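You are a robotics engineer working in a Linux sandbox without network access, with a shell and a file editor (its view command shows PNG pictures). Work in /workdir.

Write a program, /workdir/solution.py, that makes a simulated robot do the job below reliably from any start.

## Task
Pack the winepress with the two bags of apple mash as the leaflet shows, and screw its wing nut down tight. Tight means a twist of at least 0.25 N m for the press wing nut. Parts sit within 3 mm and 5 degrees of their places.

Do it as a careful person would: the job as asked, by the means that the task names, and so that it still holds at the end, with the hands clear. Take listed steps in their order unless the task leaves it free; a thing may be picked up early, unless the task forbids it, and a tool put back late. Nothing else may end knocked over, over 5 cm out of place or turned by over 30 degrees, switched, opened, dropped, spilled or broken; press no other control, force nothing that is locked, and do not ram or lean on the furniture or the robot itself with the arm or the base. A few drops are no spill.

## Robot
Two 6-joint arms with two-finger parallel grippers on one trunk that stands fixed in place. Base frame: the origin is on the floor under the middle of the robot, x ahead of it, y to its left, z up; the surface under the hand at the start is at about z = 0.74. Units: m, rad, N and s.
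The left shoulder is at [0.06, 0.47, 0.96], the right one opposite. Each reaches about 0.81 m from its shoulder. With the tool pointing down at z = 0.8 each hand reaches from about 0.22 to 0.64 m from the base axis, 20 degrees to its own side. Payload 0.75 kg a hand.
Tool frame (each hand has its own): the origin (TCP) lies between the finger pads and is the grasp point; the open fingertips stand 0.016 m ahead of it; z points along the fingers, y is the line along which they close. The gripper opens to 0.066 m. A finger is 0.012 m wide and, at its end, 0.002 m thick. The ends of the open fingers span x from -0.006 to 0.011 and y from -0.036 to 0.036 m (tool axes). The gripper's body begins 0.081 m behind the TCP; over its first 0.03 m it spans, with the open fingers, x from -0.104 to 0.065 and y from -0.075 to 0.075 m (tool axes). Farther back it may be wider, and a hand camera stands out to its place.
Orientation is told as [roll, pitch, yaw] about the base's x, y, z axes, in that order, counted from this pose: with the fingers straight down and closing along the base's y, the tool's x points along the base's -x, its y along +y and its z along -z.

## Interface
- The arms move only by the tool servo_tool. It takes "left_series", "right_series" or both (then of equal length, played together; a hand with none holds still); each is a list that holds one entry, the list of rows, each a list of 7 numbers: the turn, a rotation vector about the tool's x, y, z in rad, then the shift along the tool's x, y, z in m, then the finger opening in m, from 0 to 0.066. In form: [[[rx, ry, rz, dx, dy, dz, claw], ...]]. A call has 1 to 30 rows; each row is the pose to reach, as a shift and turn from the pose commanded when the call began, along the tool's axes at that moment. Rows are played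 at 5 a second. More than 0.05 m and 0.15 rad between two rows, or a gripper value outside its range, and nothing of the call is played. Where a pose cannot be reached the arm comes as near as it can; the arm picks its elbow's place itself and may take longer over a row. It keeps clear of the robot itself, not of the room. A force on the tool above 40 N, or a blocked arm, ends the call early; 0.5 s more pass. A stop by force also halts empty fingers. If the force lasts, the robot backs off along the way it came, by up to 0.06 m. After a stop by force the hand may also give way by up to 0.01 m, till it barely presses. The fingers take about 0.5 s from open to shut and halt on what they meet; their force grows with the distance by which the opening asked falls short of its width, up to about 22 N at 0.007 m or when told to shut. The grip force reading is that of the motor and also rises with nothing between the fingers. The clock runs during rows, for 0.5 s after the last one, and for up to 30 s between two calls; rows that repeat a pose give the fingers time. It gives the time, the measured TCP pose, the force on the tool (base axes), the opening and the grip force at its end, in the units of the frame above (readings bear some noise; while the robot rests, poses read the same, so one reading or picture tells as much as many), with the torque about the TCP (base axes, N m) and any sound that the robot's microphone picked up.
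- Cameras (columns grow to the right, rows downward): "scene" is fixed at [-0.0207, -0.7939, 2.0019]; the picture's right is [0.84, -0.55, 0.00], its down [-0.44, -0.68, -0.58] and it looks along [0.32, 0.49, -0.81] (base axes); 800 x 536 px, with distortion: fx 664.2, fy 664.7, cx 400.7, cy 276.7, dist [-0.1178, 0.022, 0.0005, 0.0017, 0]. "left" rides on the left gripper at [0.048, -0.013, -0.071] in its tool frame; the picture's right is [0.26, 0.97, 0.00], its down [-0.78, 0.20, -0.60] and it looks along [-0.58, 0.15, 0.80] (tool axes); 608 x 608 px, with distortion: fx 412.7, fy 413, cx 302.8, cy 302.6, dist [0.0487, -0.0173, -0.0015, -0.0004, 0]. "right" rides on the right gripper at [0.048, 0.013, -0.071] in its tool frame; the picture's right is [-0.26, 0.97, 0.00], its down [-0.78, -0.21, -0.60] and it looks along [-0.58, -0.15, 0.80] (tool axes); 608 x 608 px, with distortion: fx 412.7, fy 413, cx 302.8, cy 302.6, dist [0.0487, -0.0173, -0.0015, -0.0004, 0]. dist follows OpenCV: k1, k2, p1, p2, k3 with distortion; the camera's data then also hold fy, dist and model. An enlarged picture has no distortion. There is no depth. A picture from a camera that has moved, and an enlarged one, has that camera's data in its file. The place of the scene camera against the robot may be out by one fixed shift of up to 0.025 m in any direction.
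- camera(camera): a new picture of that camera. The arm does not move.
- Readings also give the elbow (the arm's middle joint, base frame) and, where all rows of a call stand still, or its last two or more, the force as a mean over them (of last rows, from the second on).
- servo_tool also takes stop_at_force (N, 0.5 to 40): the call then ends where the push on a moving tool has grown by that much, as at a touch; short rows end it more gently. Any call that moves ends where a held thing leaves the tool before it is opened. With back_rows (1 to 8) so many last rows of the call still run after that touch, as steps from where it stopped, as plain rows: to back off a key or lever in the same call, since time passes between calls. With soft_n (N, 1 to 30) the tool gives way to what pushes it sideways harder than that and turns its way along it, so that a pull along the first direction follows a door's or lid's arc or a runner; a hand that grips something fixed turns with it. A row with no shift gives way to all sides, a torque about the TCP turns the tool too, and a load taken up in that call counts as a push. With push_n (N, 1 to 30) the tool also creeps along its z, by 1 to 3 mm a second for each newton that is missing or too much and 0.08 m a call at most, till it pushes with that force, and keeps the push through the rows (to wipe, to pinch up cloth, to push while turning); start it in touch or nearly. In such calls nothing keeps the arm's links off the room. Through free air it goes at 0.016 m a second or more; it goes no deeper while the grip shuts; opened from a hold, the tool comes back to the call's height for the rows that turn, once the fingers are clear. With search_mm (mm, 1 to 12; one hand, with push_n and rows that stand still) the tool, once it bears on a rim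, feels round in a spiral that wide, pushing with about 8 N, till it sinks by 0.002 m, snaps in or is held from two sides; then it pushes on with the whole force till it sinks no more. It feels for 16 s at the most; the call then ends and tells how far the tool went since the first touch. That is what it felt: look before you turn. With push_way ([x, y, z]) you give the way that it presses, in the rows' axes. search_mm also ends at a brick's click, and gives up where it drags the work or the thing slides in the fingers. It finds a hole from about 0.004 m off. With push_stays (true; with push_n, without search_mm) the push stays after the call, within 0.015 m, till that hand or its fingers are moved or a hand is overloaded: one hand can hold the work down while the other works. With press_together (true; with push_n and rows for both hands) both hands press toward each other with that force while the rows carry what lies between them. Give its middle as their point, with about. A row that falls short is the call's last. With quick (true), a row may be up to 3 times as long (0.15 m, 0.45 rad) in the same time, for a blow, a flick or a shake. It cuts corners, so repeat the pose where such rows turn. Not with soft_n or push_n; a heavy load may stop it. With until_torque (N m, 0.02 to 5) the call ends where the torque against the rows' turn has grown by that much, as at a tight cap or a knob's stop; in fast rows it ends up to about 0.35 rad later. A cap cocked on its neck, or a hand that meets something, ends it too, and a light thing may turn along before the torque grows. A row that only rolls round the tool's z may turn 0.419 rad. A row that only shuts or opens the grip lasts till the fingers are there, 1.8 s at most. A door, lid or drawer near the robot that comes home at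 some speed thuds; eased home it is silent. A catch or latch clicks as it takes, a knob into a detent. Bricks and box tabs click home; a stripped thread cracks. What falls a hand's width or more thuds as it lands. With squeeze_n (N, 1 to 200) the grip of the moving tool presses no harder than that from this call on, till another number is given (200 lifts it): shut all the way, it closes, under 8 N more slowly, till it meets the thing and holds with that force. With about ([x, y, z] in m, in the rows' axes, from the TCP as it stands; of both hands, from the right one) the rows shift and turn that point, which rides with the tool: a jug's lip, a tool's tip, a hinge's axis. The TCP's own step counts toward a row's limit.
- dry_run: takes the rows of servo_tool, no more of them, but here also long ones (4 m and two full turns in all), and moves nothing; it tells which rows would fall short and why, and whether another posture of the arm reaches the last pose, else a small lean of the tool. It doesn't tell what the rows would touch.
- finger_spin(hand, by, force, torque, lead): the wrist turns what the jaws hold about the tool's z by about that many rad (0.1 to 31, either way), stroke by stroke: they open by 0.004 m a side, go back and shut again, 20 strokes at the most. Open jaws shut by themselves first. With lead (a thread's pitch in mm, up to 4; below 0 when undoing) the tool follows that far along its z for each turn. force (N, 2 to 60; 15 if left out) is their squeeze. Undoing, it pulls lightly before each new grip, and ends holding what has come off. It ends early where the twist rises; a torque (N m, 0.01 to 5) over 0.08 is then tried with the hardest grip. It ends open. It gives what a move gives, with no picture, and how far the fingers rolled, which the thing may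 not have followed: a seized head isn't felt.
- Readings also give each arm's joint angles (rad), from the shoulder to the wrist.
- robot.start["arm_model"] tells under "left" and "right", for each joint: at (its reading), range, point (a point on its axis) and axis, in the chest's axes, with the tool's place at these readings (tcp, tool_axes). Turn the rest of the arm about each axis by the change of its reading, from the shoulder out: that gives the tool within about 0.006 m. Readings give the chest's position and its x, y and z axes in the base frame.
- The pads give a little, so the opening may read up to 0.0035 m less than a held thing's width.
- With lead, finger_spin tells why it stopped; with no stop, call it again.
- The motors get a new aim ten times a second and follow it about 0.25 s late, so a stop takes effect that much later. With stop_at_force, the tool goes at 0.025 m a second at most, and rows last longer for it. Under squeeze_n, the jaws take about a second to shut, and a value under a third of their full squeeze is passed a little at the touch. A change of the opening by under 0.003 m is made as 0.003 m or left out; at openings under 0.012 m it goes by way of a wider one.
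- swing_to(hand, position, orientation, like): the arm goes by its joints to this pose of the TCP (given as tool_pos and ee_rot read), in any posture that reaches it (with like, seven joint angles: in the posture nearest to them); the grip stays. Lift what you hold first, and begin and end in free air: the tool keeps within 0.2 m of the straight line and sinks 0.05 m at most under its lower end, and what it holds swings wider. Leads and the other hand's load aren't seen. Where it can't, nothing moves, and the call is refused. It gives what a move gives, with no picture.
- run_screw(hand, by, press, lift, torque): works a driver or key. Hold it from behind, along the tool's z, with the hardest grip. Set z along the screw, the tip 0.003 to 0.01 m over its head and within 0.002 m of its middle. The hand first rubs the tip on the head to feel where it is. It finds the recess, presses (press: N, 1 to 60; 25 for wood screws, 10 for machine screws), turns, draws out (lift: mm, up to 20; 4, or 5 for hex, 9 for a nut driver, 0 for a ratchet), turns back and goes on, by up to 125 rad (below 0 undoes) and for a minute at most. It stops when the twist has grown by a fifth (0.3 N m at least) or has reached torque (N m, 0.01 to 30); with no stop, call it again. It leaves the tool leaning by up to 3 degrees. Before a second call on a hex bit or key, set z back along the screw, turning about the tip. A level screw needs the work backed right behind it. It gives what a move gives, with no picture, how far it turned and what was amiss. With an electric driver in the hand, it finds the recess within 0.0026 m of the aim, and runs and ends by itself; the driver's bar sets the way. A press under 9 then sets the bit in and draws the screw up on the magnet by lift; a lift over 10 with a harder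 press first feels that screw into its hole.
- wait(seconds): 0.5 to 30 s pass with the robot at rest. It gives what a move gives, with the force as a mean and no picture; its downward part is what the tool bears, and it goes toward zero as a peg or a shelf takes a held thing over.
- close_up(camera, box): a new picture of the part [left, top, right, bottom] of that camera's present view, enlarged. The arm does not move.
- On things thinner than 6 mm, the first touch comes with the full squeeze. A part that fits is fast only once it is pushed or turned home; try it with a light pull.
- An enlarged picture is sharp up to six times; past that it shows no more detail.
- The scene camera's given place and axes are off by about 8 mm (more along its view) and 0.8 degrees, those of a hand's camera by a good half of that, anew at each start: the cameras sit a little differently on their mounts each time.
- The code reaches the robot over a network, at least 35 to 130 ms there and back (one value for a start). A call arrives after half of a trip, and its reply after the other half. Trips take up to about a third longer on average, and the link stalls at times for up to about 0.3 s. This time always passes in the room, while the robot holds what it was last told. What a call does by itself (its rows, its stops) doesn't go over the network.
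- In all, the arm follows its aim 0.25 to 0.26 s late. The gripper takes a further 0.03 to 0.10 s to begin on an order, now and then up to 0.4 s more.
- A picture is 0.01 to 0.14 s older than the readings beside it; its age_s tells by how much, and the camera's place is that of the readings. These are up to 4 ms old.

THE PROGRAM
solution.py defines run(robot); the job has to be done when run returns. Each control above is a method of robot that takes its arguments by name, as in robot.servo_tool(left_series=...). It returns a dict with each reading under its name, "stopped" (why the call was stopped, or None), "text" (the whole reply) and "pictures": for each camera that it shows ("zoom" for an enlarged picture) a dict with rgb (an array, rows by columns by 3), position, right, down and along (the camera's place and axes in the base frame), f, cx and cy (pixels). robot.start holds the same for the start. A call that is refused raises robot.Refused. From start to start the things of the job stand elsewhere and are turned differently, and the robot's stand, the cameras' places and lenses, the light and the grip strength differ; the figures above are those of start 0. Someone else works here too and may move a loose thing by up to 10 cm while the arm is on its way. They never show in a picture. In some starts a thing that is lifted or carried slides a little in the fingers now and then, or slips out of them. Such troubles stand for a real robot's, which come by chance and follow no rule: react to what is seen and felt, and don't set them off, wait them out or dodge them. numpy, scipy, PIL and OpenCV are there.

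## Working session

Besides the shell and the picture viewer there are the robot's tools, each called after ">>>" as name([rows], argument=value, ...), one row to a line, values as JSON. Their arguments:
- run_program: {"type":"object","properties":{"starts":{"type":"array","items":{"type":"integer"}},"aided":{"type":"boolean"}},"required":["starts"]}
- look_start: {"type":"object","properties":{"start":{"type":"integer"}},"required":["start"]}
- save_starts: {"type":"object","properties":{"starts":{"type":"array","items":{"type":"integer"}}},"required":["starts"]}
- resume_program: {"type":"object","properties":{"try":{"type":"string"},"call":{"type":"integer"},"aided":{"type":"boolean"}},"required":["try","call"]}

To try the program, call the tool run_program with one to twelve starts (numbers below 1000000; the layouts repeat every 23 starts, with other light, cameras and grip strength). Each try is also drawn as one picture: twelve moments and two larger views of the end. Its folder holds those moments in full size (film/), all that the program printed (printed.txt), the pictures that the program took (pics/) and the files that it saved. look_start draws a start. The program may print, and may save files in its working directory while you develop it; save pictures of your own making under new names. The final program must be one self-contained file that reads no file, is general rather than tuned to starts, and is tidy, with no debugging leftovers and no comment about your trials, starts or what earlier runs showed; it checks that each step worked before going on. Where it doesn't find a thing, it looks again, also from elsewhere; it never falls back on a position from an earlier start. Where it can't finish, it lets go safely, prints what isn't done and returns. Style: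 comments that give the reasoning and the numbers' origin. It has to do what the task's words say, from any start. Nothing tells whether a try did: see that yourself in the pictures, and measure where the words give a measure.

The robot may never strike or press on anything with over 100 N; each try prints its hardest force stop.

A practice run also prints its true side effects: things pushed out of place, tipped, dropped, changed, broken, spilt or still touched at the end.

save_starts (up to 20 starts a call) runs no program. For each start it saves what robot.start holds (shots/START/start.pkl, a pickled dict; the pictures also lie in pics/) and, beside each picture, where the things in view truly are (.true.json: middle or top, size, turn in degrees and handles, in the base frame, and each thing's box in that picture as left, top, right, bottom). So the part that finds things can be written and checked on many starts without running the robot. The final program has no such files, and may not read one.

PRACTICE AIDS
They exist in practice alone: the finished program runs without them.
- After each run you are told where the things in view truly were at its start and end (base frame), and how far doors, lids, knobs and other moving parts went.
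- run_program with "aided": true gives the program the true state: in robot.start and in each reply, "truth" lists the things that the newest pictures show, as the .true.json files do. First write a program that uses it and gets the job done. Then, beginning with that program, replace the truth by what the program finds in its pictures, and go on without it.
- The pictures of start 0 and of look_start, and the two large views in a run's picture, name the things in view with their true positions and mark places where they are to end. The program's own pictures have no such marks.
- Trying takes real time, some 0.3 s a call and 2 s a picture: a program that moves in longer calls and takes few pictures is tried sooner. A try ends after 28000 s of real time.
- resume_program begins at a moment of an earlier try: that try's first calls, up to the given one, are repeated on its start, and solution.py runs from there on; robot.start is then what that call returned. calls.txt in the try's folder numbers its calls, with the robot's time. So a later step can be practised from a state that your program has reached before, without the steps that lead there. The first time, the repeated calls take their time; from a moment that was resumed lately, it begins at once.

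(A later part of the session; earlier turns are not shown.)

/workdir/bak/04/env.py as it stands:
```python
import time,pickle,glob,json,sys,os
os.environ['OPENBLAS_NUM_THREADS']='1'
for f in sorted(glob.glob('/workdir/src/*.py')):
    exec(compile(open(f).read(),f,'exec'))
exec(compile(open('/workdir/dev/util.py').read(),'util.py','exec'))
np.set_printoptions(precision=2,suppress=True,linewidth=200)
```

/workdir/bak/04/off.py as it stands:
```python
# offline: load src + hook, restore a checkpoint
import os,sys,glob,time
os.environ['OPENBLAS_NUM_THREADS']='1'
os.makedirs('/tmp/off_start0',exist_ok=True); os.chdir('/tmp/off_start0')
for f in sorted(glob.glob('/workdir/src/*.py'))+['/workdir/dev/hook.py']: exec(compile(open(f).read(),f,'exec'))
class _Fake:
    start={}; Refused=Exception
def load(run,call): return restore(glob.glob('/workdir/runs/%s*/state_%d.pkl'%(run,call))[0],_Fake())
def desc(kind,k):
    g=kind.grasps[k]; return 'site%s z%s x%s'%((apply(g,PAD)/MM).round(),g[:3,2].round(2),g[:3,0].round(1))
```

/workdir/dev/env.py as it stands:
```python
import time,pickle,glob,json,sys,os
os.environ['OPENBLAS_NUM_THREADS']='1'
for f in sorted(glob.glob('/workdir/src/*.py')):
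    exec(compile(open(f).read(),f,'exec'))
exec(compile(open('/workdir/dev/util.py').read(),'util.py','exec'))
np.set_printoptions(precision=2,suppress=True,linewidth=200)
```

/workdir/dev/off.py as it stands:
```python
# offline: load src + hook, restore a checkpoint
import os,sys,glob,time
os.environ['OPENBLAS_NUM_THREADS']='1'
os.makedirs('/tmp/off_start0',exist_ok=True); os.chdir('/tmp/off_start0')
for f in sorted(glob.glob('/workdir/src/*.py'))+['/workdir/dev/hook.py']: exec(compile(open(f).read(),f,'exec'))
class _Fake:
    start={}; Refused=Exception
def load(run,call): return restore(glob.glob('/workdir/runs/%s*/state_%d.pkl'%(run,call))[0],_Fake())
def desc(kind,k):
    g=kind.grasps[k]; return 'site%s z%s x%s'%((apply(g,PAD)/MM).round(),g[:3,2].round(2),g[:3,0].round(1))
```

```bash
cd /workdir; wc -l src/*.py; cat dev/plan_dry.py; cat dev/inject.txt; cat dev/resume.txt 2>/dev/null
```

```text
    86 src/10_math.py
   103 src/20_solid.py
    86 src/25_parts.py
    96 src/35_view.py
   212 src/40_fit.py
   178 src/45_search.py
   233 src/50_arm.py
   130 src/55_kinds.py
   167 src/60_room.py
   217 src/65_plan.py
   433 src/70_bench.py
   137 src/75_crank.py
   411 src/80_job.py
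  2489 total
exec(open('/workdir/dev/off.py').read()); os.chdir('/workdir'); note=lambda *a:None
import multiprocessing as mp
class R: pass
apply_m=lambda T,m:T[:,:3,:3]@m+T[:,:3,3]
KK={k.shape:k for k in KINDS+(PINS,)}
LEAF={2:(711,-18,-7),3:(737,-153,5),4:(698,-110,-3),5:(723,65,5),6:(805,-77,1),7:(692,-151,-4),8:(733,-127,-3),9:(759,-36,8),10:(722,-88,8),11:(699,-46,5),13:(747,-84,0),14:(704,-162,-10),15:(723,-85,10),16:(771,32,-7),17:(765,-86,8),18:(680,-50,-5)}
def bench_of(s):
    st,T=start_of(s); r=R(); r.start=st; r.Refused=Exception; b=Bench(r); px,py=_PP[s]
    for a in b.arms: a.q=a.goal=a.parked
    b.area=np.array([px-.225,px+.525,py-.675,py+.675]); b.press=Body(PRESS,flat(px,py,TABLE)); L=LEAF.get(s,(px*1e3+260,py*1e3,0)); b.fixtures=[b.press,Body(LEAFLET,flat(L[0]*MM,L[1]*MM,TABLE,L[2]*DEG))]
    b.things=[Thing(KK[k],P) for k,P in (true_pose(t) for t in T if t['name'] in KIND)]
    b.detours=0; return b
def bring(b,op,out,tilts):
    kind=op[0].kind; pl=Planner(b,[t for t in b.things if t.kind is kind and not t.place],op); o=pl.pick(np.inf if b.detours else 12)
    if o is None: raise Trouble('no grasp')
    arm,k,thing=o
    def grab(arm,k):
        arm.opening=kind.widths[k]+ROOMY; n1=len(b.room(arm,alone=False).route(arm.joints(backed(thing.pose@kind.grasps[k],LOOK))))
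        arm.load=thing; arm.grip=inv(kind.grasps[k]); arm.width=kind.widths[k]; g=thing.pose@kind.grasps[k]
        out.append('%s %s%.0f%s'%(kind.name[:3],arm.name[0],np.arccos(-g[2,2])/DEG,'' if kind.true[k] else 'R')); return n1
    def go(arm,entry):
        t1=time.time(); legs=b.room(arm,alone=False).route(arm.joints(entry@inv(arm.grip))); T=arm.tool(between([arm.goal,*legs],.03))@arm.grip
        tilts.append((np.arccos(T[:,2,2].min().clip(-1,1))/DEG,(T[:,2,3].max()-max(T[0,2,3],T[-1,2,3]))/MM,np.average(T[1:,2,3]-TABLE,weights=norm(np.diff(T[:,:3,3],axis=0)))/MM,(apply_m(T,arm.load.shape.middle)[:,0].min()-b.area[0])/MM,len(legs),10*(time.time()-t1))); arm.q=arm.goal=legs[-1]
    grab(arm,k); arm.q=arm.goal=arm.joints(shifted(thing.pose,lift_of(kind)*UP)@kind.grasps[k])
    for _ in range(4):
        o=pl.place(arm)
        if o: go(arm,o[0].target(o[1],*kind.way[0])); thing.pose=o[0].target(o[1]); thing.place=o[0]; b.detours=0; break
        b.detours+=1; P,F=next((P for P in ((pl.stopover(arm,*r),r[1]) for r in kind.rests) if P[0] is not None),(None,None))
        if P is not None: go(arm,shifted(P,LIFT*UP)); thing.pose=P@F; out[-1]+=' FERRY'+('%.0f'%(np.arccos(P[2,2])/DEG) if kind is PINS else ''); break
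        m=pl.meeting(arm)
        if m is None: raise Trouble('no meeting')
        go(arm,m[0]); thing.pose=m[0]; out[-1]+=' HAND z%.2f'%(m[0][2,3]-TABLE); taker=b.other(arm); grab(taker,m[1]); taker.q=taker.goal=taker.joints(m[0]@kind.grasps[m[1]])
        arm.goal=arm.q=arm.joints(backed(arm.tool(),LOOK)); arm.load=None; b.room(arm,alone=False).route(arm.parked); arm.q=arm.goal=arm.parked; arm=taker
    arm.load=None; arm.q=arm.goal=arm.parked
def dry(s):
    b=bench_of(s); out=[]; t0=time.time(); tilts=[]
    try:
      for places in leaflet_steps(b.press.pose):
        for it in range(8):
            op=[p for p in places if not any(t.place is p for t in b.things)]
            if op: bring(b,op,out,tilts)
      c=Crank(b,[t for t in b.things if t.kind is NUTS][0],1); out.append('crank %s%.0f'%(c.arm.name[0],np.arccos(-c.rot[2,2])/DEG))
    except Trouble as e: out.append('!!! %s'%e)
    return '%d %.0fs '%(s,time.time()-t0)+'; '.join(out),tilts
if __name__=='__main__':
    with mp.Pool(2) as pool: Rs=pool.map(dry,list(map(int,sys.argv[1:])) or range(20),1)
    for line,_ in Rs: print(line)
    print('tilt, extra height, mean height, edge, legs, time*10; percentiles 0 10 50 75 90 100',np.percentile(np.array(sum((t for _,t in Rs),[])),(0,10,50,75,90,100),axis=0).round().T)
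0.4
/workdir/runs/021_start102/state_1071.pkl
```

```bash
cd /workdir; cat src/55_kinds.py src/60_room.py src/65_plan.py
```

```text
# ---------------------------------------------------------------- how each part is held and where it goes

PAD = np.array([3.7, 0, 8]) * MM    # middle of the fingertips' gripping faces, in the tool's axes
DOWN = np.diag([-1.0, 1.0, -1.0])   # the tool's axes when it points down and closes along y


LEANS = np.r_[0, 10, -10, np.arange(20, 181, 8), -np.arange(20, 180, 8)]
ALONG_X, ALONG_Y, ALONG_Z = about(2, np.pi / 2), np.eye(3), about(0, np.pi / 2)     # ways for the fingers to close


class Kind:
    """A sort of part. `sites` are the places to pinch it: point and width in mm, way of closing
    and a cost; `spare` ones serve only when it has fallen over. At each site the hand may lean
    about the closing line, which clears the spindle and lengthens the reach, and face either way.
    `way` leads into the part's place: (outwards, upwards) in mm. `period` is the turn after which
    it looks alike; one that is `two_faced` also does so upside down. `rests` are the ways to set it
    down on the table: its attitude as it is let go, and how it moves on from there, in its own axes."""

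    def __init__(self, name, shape, count, period, sites=(), spare=(), way=(), rough=0.3 * MM, two_faced=False,
                 rests=((np.eye(3), np.eye(4)),)):
        self.name, self.shape, self.count, self.period, self.rough = name, shape, count, period, rough
        self.two_faced, self.rests = two_faced, rests
        self.way, rows = np.array(way) * MM, []
        for index, (point, width, axes, cost) in enumerate([*sites, *spare]):
            # Tipping the closing line as well makes the part turn as it is gripped: a last resort.
            for roll in (0,) if cost else (0, 14, -14, 25, -25, 34, -34):
                for lean in LEANS[abs(LEANS) <= 60] if roll else LEANS:
                    for flip in (0, np.pi):
                        rot = axes @ about(0, roll * DEG) @ about(1, lean * DEG) @ DOWN @ about(2, flip)
                        rows.append((pose((point + abs(roll) / 8 * UP) * MM, rot) @ pose(-PAD), axes[:, 1] * np.cos(flip),
                                     (width + abs(roll) / 4) * MM, cost + (4 + abs(roll) / 5 if roll else 0),
                                     index < len(sites) and abs(lean) <= 60, roll == 0))
        if rows:
            self.grasps, self.normals, self.widths, self.costs, self.usual, self.true = map(np.array, zip(*rows))


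def bag_site(along, height):
    back = np.sqrt(53 ** 2 - max(abs(along) - 5, 0) ** 2)
    return ((9 + back) / 2, along, height), back - 9, ALONG_X, abs(along) / 20 + abs(height - 50) / 20


def toppling(tilt):
    """A pin can't stand on the table. Let go at a tilt, it falls flat about the tips of its prongs."""
    tips = np.array([0, 0, -24 * MM])
    return about(0, tilt * DEG), pose(tips, about(0, (90 * np.sign(tilt) - tilt) * DEG)) @ pose(-tips)


def stave_site(angle, height, cost, thickness=9.9):
    return about(2, angle) @ (57.3 + thickness / 2, 0, height), thickness, about(2, angle) @ ALONG_X, cost


BAGS = Kind("bag", BAG, 2, 2 * np.pi, [bag_site(y, z) for y in (0, 16, -16, 21, -21) for z in (50, 56)],
            [bag_site(y, z) for y in (0, 21, -21) for z in (14, 34)], [(14, 40), (7, 6), (0, 4)], rough=0.9 * MM, two_faced=True)
# The fingers take a stave's top, where they stay above the bag and the outer one bears on the hoop.
BASKETS = Kind("basket half", BASKET, 2, 2 * np.pi, [stave_site(a, 86, round(abs(a) - 0.19, 1) * 1.5) for a in STAVES[1:-1]],
               [stave_site(a, 8, 1 + abs(a), 7.7) for a in STAVES] + [stave_site(a, z, 2, 7.7) for a in STAVES[::7] for z in (42, 52)],
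               [(9, 95), (9, 20), (0, 4)])
PINS = Kind("pin", PIN, 2, np.pi, [((0, 0, 13), 8, ALONG_Y, 0), ((0, 0, 12), 32, ALONG_X, 0.3)],
            [((0, y, z), width, axes, 1) for y in (5, -5) for z, width, axes in ((10, 32, ALONG_X), (10, 20, ALONG_Z))],
            [(0, 42), (0, 27)], rests=[toppling(side * tilt) for tilt in (90, 60, 25) for side in (1, -1)])
BOARDS = Kind("board", BOARD, 2, 2 * np.pi, [((28.3, y, 24.5), 17.7, ALONG_X, abs(y) / 25) for y in (0, 12, -12, 22, -22)],
              [((32, 0, 6), 46, ALONG_X, 1)] + [((x, y, 7), 14, ALONG_Z, 1) for x, y in ((48, 0), (10, 26), (10, -26))],
              [(14, 30), (-1, 18), (-0.5, 4)])
BLOCKS = Kind("block", BLOCK, 4, np.pi, [((x, 0, 14), 24, ALONG_Y, (x / 22) ** 2) for x in (0, 14, -14, 22, -22, 31, -31)],
              [((x, y, 11), 22, ALONG_Z, 0.5) for x in (22, -22, 32, -32) for y in (2, -2)], [(8, 25), (0, 4)], two_faced=True)
NUTS = Kind("wing nut", NUT, 1, np.pi, [((0, 0, 22), 31.2, about(2, a * DEG), abs(a) / 30) for a in (0, 15, -15, 30, -30)],
            [((x, 0, 22), 10.8, ALONG_Y, 3) for x in (42, -42)], [(0, 28), (0, 11)])
HOLDERS = Kind("pin holder", HOLDER, 1, np.pi)
KINDS = (BASKETS, BAGS, HOLDERS, BOARDS, NUTS, BLOCKS, PINS)      # the bulkiest first


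class Thing(Body):
    """A loose part. `place` is the place in the press that it has been put to, if any, and `inspected`
    its pose there as last measured with care."""

    def __init__(self, kind, at):
        super().__init__(kind.shape, at, rough=kind.rough)
        self.kind, self.place, self.inspected, self.times_put = kind, None, at, 0
        self.resting = self.checked = False

    @property
    def middle(self):
        return apply(self.pose, self.shape.middle)

    @property
    def slides_home(self):
        return self.place is not None and self.resting and self.place.miss(self.pose) < 2

    @property
    def upright(self):
        return self.pose[2, 2] > np.cos(12 * DEG)


class Place:
    """Where a part belongs: a frame whose x points away from the spindle, and the turns about its z at
    which the part is right. Where a later step drags the part back, it is aimed `lead` mm farther
    along y and turned on by as many degrees."""

    def __init__(self, kind, frame, turns=(0,), lead=0.0):
        self.kind, self.frame, self.turns, self.lead = kind, frame, np.array(turns, float), lead

    def target(self, turned_by, out=0.0, up=0.0, aimed=True):
        return self.frame @ flat(out, aimed * self.lead * MM, up, turned_by + aimed * self.lead * DEG)

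    def nearest_turn(self, at):
        return self.turns[abs(wrap(self.turns - yaw_of(inv(self.frame) @ at))).argmin()]

    def miss(self, at, fresh=False):
        """How far a part at this pose is from the place, as a share of the 3 mm and 5 degrees allowed. A `fresh`
        one is judged by where it was aimed, and a fresh basket half by 2.5 degrees, lest the pins miss its
        sockets. The nut needs no such check: the spindle centres it."""
        target, middle = self.target(self.nearest_turn(at), aimed=fresh), self.kind.shape.middle
        shift = apply(at, middle) - apply(target, middle)
        turned_by = norm(turn_of((inv(target) @ at)[:3, :3])) * (2 if fresh and self.kind is BASKETS else 1)
        return (self.kind is not NUTS) * max(norm(shift) / (3 * MM), turned_by / (5 * DEG))


def leaflet_steps(press):
    """The places, step by step as the leaflet has them. The heights are those of the parts piled
    up: platform 64, bags 68, boards 30, blocks 22; the baskets stand on the tray's floor. As the nut
    comes tight, its flange drags the upper blocks clockwise, by up to 4 mm and 4 degrees."""
    def pair(kind, out, height, angle=0.0, turns=(0,), lead=0.0):
        return [Place(kind, press @ flat(yaw=angle + half) @ flat(out * MM, 0, height * MM), turns, lead) for half in (0, np.pi)]

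    across = (np.pi / 2, -np.pi / 2)
    return [pair(BAGS, 0, 64), pair(BASKETS, 0, 56), pair(PINS, SOCKET[1], 146, np.pi / 2, across), pair(BOARDS, 0, 132),
            pair(BLOCKS, 28, 162, np.pi / 2, across), pair(BLOCKS, 28, 184, 0, across, 1.5),
            [Place(NUTS, press @ flat(z=217 * MM), np.arange(24) * 15 * DEG)]]


# ---------------------------------------------------------------- keeping clear

WIDE = 16 * MM                      # berth on the way from one spot to another
SNUG = 1.2 * MM                     # least gap beside a finger that pictures guide
LEVERS = np.array([0.5, 0.5, 0.35, 0.15, 0.2, 0.08])    # roughly how far the hand goes for each joint's radian


def to_segment(points, a, b):
    along = b - a
    share = ((points - a) * along).sum(-1, keepdims=True) / ((along * along).sum(-1, keepdims=True) + 1e-12)
    return norm(points - a - np.clip(share, 0, 1) * along)


def carry(tools, points):
    return (points @ np.swapaxes(tools[:, :3, :3], 1, 2) + tools[:, None, :3, 3]).astype(np.float32)


def gaps_to(points, bodies, far):
    """For points [pose, point, xyz]: each pose's least distance from the bodies, up to `far`."""
    gap, centres = np.full(points.shape[:2], far), points.mean(1)
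    spans = norm(points - centres[:, None]).max(1)
    for body in bodies:
        shape = body.shape
        close = np.flatnonzero(norm(centres - apply(body.pose, shape.middle)) < spans + shape.radius + far)
        local = (points[close] - body.pose[:3, 3].astype(np.float32)) @ body.pose[:3, :3].astype(np.float32)
        rows, columns = np.nonzero((abs(local - shape.middle) < shape.half + far).all(2))
        for part in (slice(k, k + 8000) for k in range(0, len(rows), 8000)):
            cells = close[rows[part]], columns[part]
            gap[cells] = np.minimum(gap[cells], shape.distance(local[rows[part], columns[part]]))
    return gap.min(1)


class Room:
    """Everything that one arm must not touch: bodies, the table, the walls and the robot itself."""

    def __init__(self, arm, bodies, area):
        self.arm, self.bodies, self.area = arm, bodies, area

    def gaps(self, points, bodies, far):
        x, y, z = np.moveaxis(points, -1, 0)
        # Walls stand behind and to the left of the table; the robot's plinth is 0.09 higher than it.
        room = np.minimum.reduce([z - TABLE, self.area[1] - x, np.maximum(self.area[3] + 0.02 - y, 0.2 - x),
                                  np.maximum(z - TABLE - 0.09, x - 0.2)])
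        return np.minimum(room.min(1), gaps_to(points, bodies, far))

    def clearance(self, q, opening, grip=None, shape=None, between_fingers=(), fine=True, far=WIDE + 2 * MM):
        """The least gap for each posture. The hand's body and the arm, which pictures don't guide,
        count as fatter than they are. `shape` rides in the hand at the pose `grip`."""
        arm, spacing = self.arm, (4 if fine else 9) * MM
        elbow, wrist, tools = forward(q + arm.errors[:6])
        elbow, wrist, tools = apply(arm.base, elbow), apply(arm.base, wrist), arm.base @ tools
        points = [part[side].cloud(step_size) + (0, side * opening / 2, 0) for side in (1, -1)
                  for part, step_size in ((FINGER_TIPS, spacing), (FINGERS, 2 * spacing))]
        if shape is not None:
            points.append(apply(grip, shape.cloud(9 * MM)))
        limbs = np.stack([*np.linspace(elbow, wrist, 9), wrist + 0.04 * tools[:, :3, 2]], 1)
        everything = self.bodies + list(between_fingers)
        fingers = carry(tools, np.vstack(points))
        gap = [self.gaps(fingers, self.bodies, far), np.where(gaps_to(fingers, between_fingers, MM) > 0, far, -far),
               self.gaps(carry(tools, arm.palm.cloud(14 * MM)), everything, far + 6 * MM) - 6 * MM,
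               self.gaps(limbs.astype(np.float32), everything, far + 0.042) - 0.042]
        hand = carry(tools, np.vstack([arm.palm.cloud(30 * MM), *(p[::6] for p in points)]))
        shoulder = arm.base[:3, 3]
        for a, b, radius in ((shoulder - 0.2 * UP, shoulder, 0.09), (shoulder, elbow[:, None], 0.05)):
            gap.append(to_segment(hand, a, b).min(1) - radius)
        # The housing behind the hand swings close to the forearm; that gap is known well.
        housing = carry(tools, arm.palm.pieces[2])
        gap.append(np.where(to_segment(housing, elbow[:, None], wrist[:, None]).min(1) > 0.036, far, -far))
        return np.min(gap, 0)

    def waypoints(self, ends, count, chance):
        """Postures near either end or on the way between: the hand raised, drawn aside and turned.
        Most of them keep upright what is upright at the ends."""
        share = np.clip(chance.uniform(-0.8, 1.8, (count, 1)), 0, 1)
        q, ups = ends[0] + share * (ends[1] - ends[0]), self.arm.tool(ends)[:, 2, :3]
        tools = self.arm.tool(q)
        up = np.einsum("nij,nj->ni", tools[:, :3, :3], unit(ups[0] + share * (ups[1] - ups[0])))
        shifts = chance.normal(0, 0.4, (count, 3)) + 0.7 * UP - 0.3 * tools[:, :3, 2]
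        shifts[::4, 2] = 0                      # for a way out from under something
        shifts *= 0.02 + 0.26 * chance.random((count, 1)) ** 2
        swings = chance.normal(0, 1.5, (count, 3)) * norm(shifts)[:, None] * (chance.random((count, 3)) ** 3 + UP)
        rots = (Rotation.from_rotvec(swings) * Rotation.from_rotvec(np.cross(up, UP))).as_matrix() @ tools[:, :3, :3]
        others = self.arm.joints(pose(tools[:, :3, 3] + shifts, rots))
        return others[reachable(others) & (abs(others - q).max(1) < 1.3)]

    def nearby(self, path, count, size, chance):
        """Postures scattered about a path, most of them lower than it."""
        fine = between(path, 0.02)
        tools = self.arm.tool(fine[chance.integers(len(fine), size=count)])
        swings = Rotation.from_rotvec(chance.normal(0, size, (count, 3)) * (1, 1, 4)).as_matrix()
        others = self.arm.joints(pose(tools[:, :3, 3] + size * (chance.normal(0, 0.7, (count, 3)) - 0.6 * UP), swings @ tools[:, :3, :3]))
        return others[reachable(others)]

    def leg_costs(self, nodes):
        """For each two nodes, of which the first two are the ends: the length of the leg between them.
        With a load it counts the more, the more that tips and the farther it would fall."""
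        arm, lengths = self.arm, norm((nodes[:, None] - nodes) * LEVERS)
        if not arm.load:
            return lengths + 0.03
        risk, ups = 1, arm.tool(nodes[:2])[:, 2, :3]
        for share in (0.12, 0.37):
            tools = arm.tool(nodes[:, None] + share * (nodes - nodes[:, None]))
            x, _, z = np.moveaxis((tools @ np.r_[apply(arm.grip, arm.load.shape.middle), 1])[..., :3], -1, 0)
            part = (norm(tools[..., 2, :3] - ups.mean(0)) / (12 * DEG)) ** 2
            part += (z - TABLE) / 0.04 * (1 + 4 * np.exp(np.minimum(self.area[0] - x, 0.03) / 0.04))
            risk = risk + (part + part.T) / 4
        return lengths * risk / 4 + 0.04

    def route(self, goal, berth=WIDE):
        """Straight legs in joint space from the arm's present goal to another."""
        arm, ends, chance = self.arm, np.array([self.arm.goal, goal]), np.random.default_rng(0)
        load = (arm.grip, arm.load.shape) if arm.load else (None, None)
        opening, end_tools = arm.width if arm.load else arm.opening, arm.tool(ends)
        end_gaps = self.clearance(ends, opening, *load, fine=False, far=berth)
        end_gaps = np.minimum(end_gaps - MM, 0.6 * end_gaps)

        def clear(q):
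            # Near either end the gap need only grow from what it is there. Elsewhere empty
< truncated lines 251-266 >
...in (0.15, 0.025):
                    leg = between(nodes[[a, b]], spacing)
                    hits = leg[~clear(leg)]
                    if len(hits):
                        return hits[len(hits) // 2]

            nodes = np.vstack([ends, nodes[clear(nodes)]])
            plain = self.leg_costs(nodes)
            cost = plain.copy()
            for _ in range(tries):
                before, stops = dijkstra(cost, indices=0, return_predecessors=True)[1], [1]
                while stops[0] > 0:
                    stops.insert(0, before[stops[0]])
                if stops[0] < 0:
                    break
                leg = next((leg for leg in zip(stops, stops[1:]) if snag(*leg) is not None), None)
                if leg is None:
                    return plain[stops[:-1], stops[1:]].sum(), nodes[stops]
                miss = to_segment(snag(*leg) * LEVERS, nodes[:, None] * LEVERS, nodes * LEVERS)
                cost += 0.3 * np.exp(-(miss / 0.03) ** 2)
                cost[leg] = np.inf
            return np.inf, None

        for count in (100, 250, 400, 400):
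            best = cheapest_way(self.waypoints(ends, count, chance), count // 2)
            if best[0] < np.inf:
                for size in (0.06, 0.04, 0.025) if arm.load else ():
                    other = cheapest_way(np.vstack([best[1][1:-1], self.nearby(best[1], 150, size, chance)]), 30)
                    best = min(best, other, key=lambda way: way[0])
                return best[1][1:]
            berth *= 1 if count < 400 else 0.6
        raise Trouble(f"no clear way for the {arm.name} arm")


# ---------------------------------------------------------------- choosing grasps

LOOK = 70 * MM                      # the hand looks at a part from this far back along its fingers
LIFT = 18 * MM
ROOMY, NARROW = 14 * MM, 5 * MM     # how much wider than a part the fingers open, with and without room


def backed(tools, by):
    return tools @ flat(z=-by)


def strain(arm, tools, reserve=0.0):
    """What it costs the arm to take up all of these poses [pose, grasp]: nothing well inside its
    range, more with a nearly straight elbow or wrist, where friction tells most, and inf beyond."""
    q = arm.joints(np.array(tools))
    cost = (np.maximum(1.1 - q[..., 2], 0) / 0.4) ** 2 + (np.maximum(0.6 - q[..., 4], 0) / 0.35) ** 2
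    cost += (np.maximum(0.8 - q[..., 2], 0) / 0.12) ** 2
    cost += (np.maximum(abs(q[..., 5]) - 2.6, 0) / 0.3) ** 2 + (np.maximum(q[..., 4] - 1.8, 0) / 0.3) ** 2
    steady = abs(np.diff(q, axis=0)).max(-1).max(0) < 1.5
    return np.where(reachable(q, reserve).all(0) & steady, cost.max(0), np.inf)


def tightness(gap):
    return np.inf if gap < 0 else 4 * max(1 - gap / (5 * MM), 0) ** 2 + 6 * (gap < SNUG)


def lift_of(kind):
    return LIFT + (24 * MM if kind is PINS else 0)      # a pin's prongs have to leave their holes


def leaning(tools, most):
    """What it costs that the hand leans: the part pivots sooner, and a camera that gets down to the
    level of the fingertips sees little. It stands 30 degrees off the fingers, towards the tool's x."""
    lean, sight = (np.arccos(np.clip(-tools[..., 2, :3] @ way, -1, 1)) for way in (UP, (-0.5, 0, 0.87)))
    return np.where(lean < most, 0.7 * (lean / (40 * DEG)) ** 2 + (np.maximum(sight - 55 * DEG, 0) / (18 * DEG)) ** 2, np.inf)


def pick_strain(arm, kind, tools):
    return strain(arm, [backed(tools, LOOK), tools, shifted(tools, lift_of(kind) * UP)]) + leaning(tools, 90 * DEG)


def rest_cost(arm, kind, attitude):
    """What it costs to set a part down so with each grasp; the hand's body has to stay clear of the table."""
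    tools = pose(rot=attitude) @ kind.grasps
    clear = carry(tools, arm.palm.corners)[..., 2].min(1) > (kind.shape.corners @ attitude[2]).min() + 12 * MM
    return np.where(clear, leaning(tools, 70 * DEG), np.inf)


def place_strain(arm, place, turned_by, grasps, reserve=0.0):
    tools = [place.target(turned_by, out, up) @ grasps for out, up in (*place.kind.way, (0, 0))]
    twists = (15 * DEG, 30 * DEG, 45 * DEG) if place.kind is NUTS else ()       # to start its thread
    tools += [place.target(turned_by - twist) @ grasps for twist in twists]
    return strain(arm, tools + [backed(tools[-1], LOOK)], reserve) + leaning(tools[0], (62 + 12 * reserve) * DEG)


def reach_gap(room, kind, at, grasp, opening):
    """The least gap as open fingers go to or come from a part at this pose."""
    q = room.arm.joints(np.array([backed(at @ grasp, by) for by in (0, 0.012, 0.03, 0.05, LOOK)]))
    return room.clearance(q, min(opening, WIDE_OPEN), between_fingers=[Body(kind.shape, at)], far=6 * MM).min()


def place_gap(room, place, turned_by, grasp, width):
    kind = place.kind
    tools = np.array([place.target(turned_by, out, up) @ grasp for out, up in (*kind.way, (0, 0))])
    gap = room.clearance(between(room.arm.joints(tools), 0.04), width, far=6 * MM).min()
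    return gap if gap < -2 * MM else min(gap, reach_gap(room, kind, place.target(turned_by), grasp, width + NARROW))


def cheapest(offers, surcharge, tries=150):
    """The (cost, offer) with the least sum of its known cost and a surcharge that is slow to work out."""
    best = np.inf, None
    for cost, *offer in sorted(offers, key=lambda o: o[0])[:tries]:
        if cost >= best[0]:
            break
        best = min(best, (cost + surcharge(*offer), offer), key=lambda b: b[0])
    return best


class Planner:
    """Weighs the ways of bringing one of some things to one of some places."""

    def __init__(self, bench, things, places, doubt=0):
        """`doubt` scatters the grasps' costs, so that one that has failed is not chosen again and again."""
        self.bench, self.things, self.places, self.kind = bench, things, places, places[0].kind
        self.costs = self.kind.costs + doubt * bench.chance.random(len(self.kind.costs))
        self.place_cost, self.pick_cost = lru_cache(None)(self.place_cost), lru_cache(None)(self.pick_cost)
        # For each arm and grasp that can serve a place: (cost, arm, grasp's number, place, turn).
        self.endings, self.meant = [], None
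        for arm in bench.arms:
            for place in places:
                for turned_by in place.turns:
                    costs = self.costs + place_strain(arm, place, turned_by, self.kind.grasps)
                    self.endings += [(costs[k], arm, k, place, turned_by) for k in np.flatnonzero((costs < np.inf) & self.kind.true)]

    def place_cost(self, arm, k, place, turned_by):
        room = self.bench.room(arm, [t for t in self.things if t.place is place or t is arm.load])
        return tightness(place_gap(room, place, turned_by, self.kind.grasps[k], self.kind.widths[k]))

    def pick_cost(self, arm, k, thing):
        room, kind = self.bench.room(arm, [thing]), self.kind
        return tightness(reach_gap(room, kind, thing.pose, kind.grasps[k], kind.widths[k] + NARROW + 2 * MM))

    def pick(self, limit):
        """(arm, grasp's number, thing): for one move if that costs less than the limit, else for the first of two,
        between which the part is set down nearer to the press or changes hands. The part and its
        place are chosen so that the next part can still reach the other place."""
        kind = self.kind
        strains = {(arm, thing): np.where(kind.usual | (not thing.upright), pick_strain(arm, kind, thing.pose @ kind.grasps), np.inf)
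                   for arm in self.bench.arms for thing in self.things}

        def surcharge(arm, k, thing, place, turned_by):
            cost = self.place_cost(arm, k, place, turned_by)
            return cost if cost == np.inf else cost + self.pick_cost(arm, k, thing)

        taken = {thing.place for thing in self.things}
        moves = {(thing, place): cheapest([(cost + 0.5 * strains[arm, thing][k], arm, k, thing, place, turned_by)
                                           for cost, arm, k, to, turned_by in self.endings if to is place], surcharge, tries=250)
                 for thing in self.things for place in self.places if thing.place is place or place not in taken and not thing.place}
        cheap = {pair: cost for pair, (cost, _) in moves.items() if cost < limit}
        if cheap:
            pair = min(cheap, key=lambda pair: 1.1 * cheap[pair] + min([20] + [cheap[p] for p in cheap if not {*p} & {*pair}]))
            self.meant = pair[1]
            return moves[pair][1][:3]
        resting = np.min([rest_cost(self.bench.arms[0], kind, attitude) + index / 3 for index, (attitude, _) in enumerate(kind.rests)], 0)
        offers = [(self.costs[k] + min(resting[k], 8) + 0.5 * costs[k], arm, k, thing)
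                  for (arm, thing), costs in strains.items() for k in np.flatnonzero(costs < np.inf)]
        return cheapest(offers, self.pick_cost, tries=600)[1]

    def place(self, arm):
        """(place, turn) for the part as it now lies in the hand, or None."""
        grasp, room = inv(arm.grip), self.bench.room(arm, [arm.load])
        taken = {thing.place for thing in self.things if thing is not arm.load}
        offers = [(place_strain(arm, place, turned_by, grasp[None], 0.6)[0] + 5 * (place is not self.meant), place, turned_by)
                  for place in self.places if place not in taken for turned_by in place.turns]
        return cheapest(offers, lambda place, turned_by: tightness(place_gap(room, place, turned_by, grasp, arm.width) + 2 * MM))[1]

    def free_spots(self, arm, attitude, fall):
        """Poses on the table, with their costs, at which this hand can set its load down in that way."""
        kind, area, berth = self.kind, self.bench.area, (25 if self.kind is PINS else 10) * MM
        x, y, yaw = (v.ravel() for v in np.meshgrid(np.arange(area[0] + 0.04, 0.66, 0.02), np.arange(-0.45, 0.45, 0.02),
                                                    np.arange(24) * 15 * DEG))
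        # Where the fingertips reach lower than the part, it is let go that much above the table.
        tips = np.vstack([apply(tip.pose, tip.shape.corners) for tip in arm.fingers(inv(arm.grip), FINGER_TIPS, width=arm.width + ROOMY)])
        foot = np.r_[(attitude @ kind.shape.middle)[:2], min((kind.shape.corners @ attitude[2]).min(), (tips @ attitude[2]).min() - 3 * MM)]
        poses = pose(np.c_[x, y, np.full(x.size, TABLE)], about(2, yaw)) @ pose(-foot, attitude)
        costs = pick_strain(arm, kind, poses @ inv(arm.grip))
        costs += 2 * norm(poses[:, :2, 3] - arm.load.pose[:2, 3]) + 3 * norm(poses[:, :2, 3] - self.bench.press.pose[:2, 3])
        poses, costs = poses[costs < np.inf], costs[costs < np.inf]
        for points in (kind.shape.cloud(30 * MM)[::4], kind.shape.cloud(14 * MM)):
            spread = carry(poses, np.vstack([points, apply(fall, points)]))
            free = (spread[..., 0].min(1) > area[0] + 0.02) & (gaps_to(spread, self.bench.bodies([arm.load]), berth + MM) > berth)
            poses, costs = poses[free], costs[free]
        # There has to be room above too: under the dish a part would fit, but not the hand.
        roomy = norm(carry(poses @ fall, kind.shape.middle[None])[:, 0, :2] - self.bench.press.pose[:2, 3]) > 0.12 + berth
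        return poses[roomy], costs[roomy]

    def stopover(self, arm, attitude, fall):
        """A free spot where the held part can be set down and taken up again for its place. Failing
        that, the one most easily reached, from where it can be moved on once more; or None."""
        kind, room, (poses, down) = self.kind, self.bench.room(arm), self.free_spots(arm, attitude, fall)
        landed = poses @ fall

        @lru_cache(None)
        def set_down(n):
            return tightness(reach_gap(room, kind, poses[n], inv(arm.grip), arm.width + ROOMY))

        def surcharge(n, taker, k):
            if set_down(n) == np.inf:
                return np.inf
            opening = kind.widths[k] + ROOMY
            return set_down(n) + tightness(reach_gap(self.bench.room(taker, [arm.load]), kind, landed[n], kind.grasps[k], opening))

        onward, served = [], 0
        for cost, taker, k, place, turned_by in sorted(self.endings, key=lambda ending: ending[0]):
            if served == 20 or not len(poses) or landed[0, 2, 2] > 0.9 and not kind.usual[k]:
                continue
            costs = cost + down + pick_strain(taker, kind, landed @ kind.grasps[k])
            if (costs < np.inf).any() and self.place_cost(taker, k, place, turned_by) < np.inf:
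                costs += self.place_cost(taker, k, place, turned_by)
                onward += [(costs[n], n, taker, k) for n in np.argsort(costs)[:120:4] if costs[n] < np.inf]
                served += 1
        nearer = [(down[n], n) for n in np.argsort(down)[::7]]
        offer = cheapest(onward, surcharge, tries=400)[1] or cheapest(nearer, set_down, tries=400)[1]
        return offer and poses[offer[0]]

    def meeting(self, giver):
        """(pose in mid-air, grasp's number) for the other hand to take the part over, or None.
        Best is a grasp with which it can go on to a place; else one with which it can stand it up."""
        kind, taker, chance = self.kind, self.bench.other(giver), np.random.default_rng(0)
        spots = chance.uniform((0.24, -0.12, TABLE + 0.16), (0.5, 0.12, TABLE + 0.5), (12000, 3))
        given = pose(spots, Rotation.from_quat(chance.normal(size=(len(spots), 4))).as_matrix())
        giving = strain(giver, [given, backed(given, LOOK)]) + 5 * (spots[:, 2] - TABLE)
        given, giving = given[giving < np.inf], giving[giving < np.inf]
        poses, onward = given @ giver.grip, np.where(kind.usual & kind.true, kind.costs + 12, np.inf)
        for cost, arm, k, place, turned_by in sorted(self.endings, key=lambda ending: ending[0])[:300]:
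            if arm is taker and kind.usual[k]:
                onward[k] = min(onward[k], cost + self.place_cost(arm, k, place, turned_by))
        onward += leaning(kind.grasps, 90 * DEG)

        def surcharge(n, k):
            cost = 0
            for arm, grasp, width, other, tool in ((taker, kind.grasps[k], kind.widths[k], giver, given[n]),
                                                   (giver, inv(giver.grip), giver.width, taker, poses[n] @ kind.grasps[k])):
                hand = other.bodies(other.joints(tool), kind.widths[k] if other is taker else None)
                room = Room(arm, self.bench.bodies([giver.load]) + hand, self.bench.area)
                cost += 2 * tightness(reach_gap(room, kind, poses[n], grasp, width + NARROW + 2 * MM) - MM)
            return cost

        offers = []
        for k in np.flatnonzero(onward < np.inf):
            taken = poses @ kind.grasps[k]
            costs = onward[k] + giving + strain(taker, [backed(taken, LOOK), taken])
            offers += [(costs[n], n, k) for n in np.argsort(costs)[:9:4] if costs[n] < np.inf]
        offer = cheapest(offers, surcharge, tries=600)[1]
        return offer and (poses[offer[0]], offer[1])
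```

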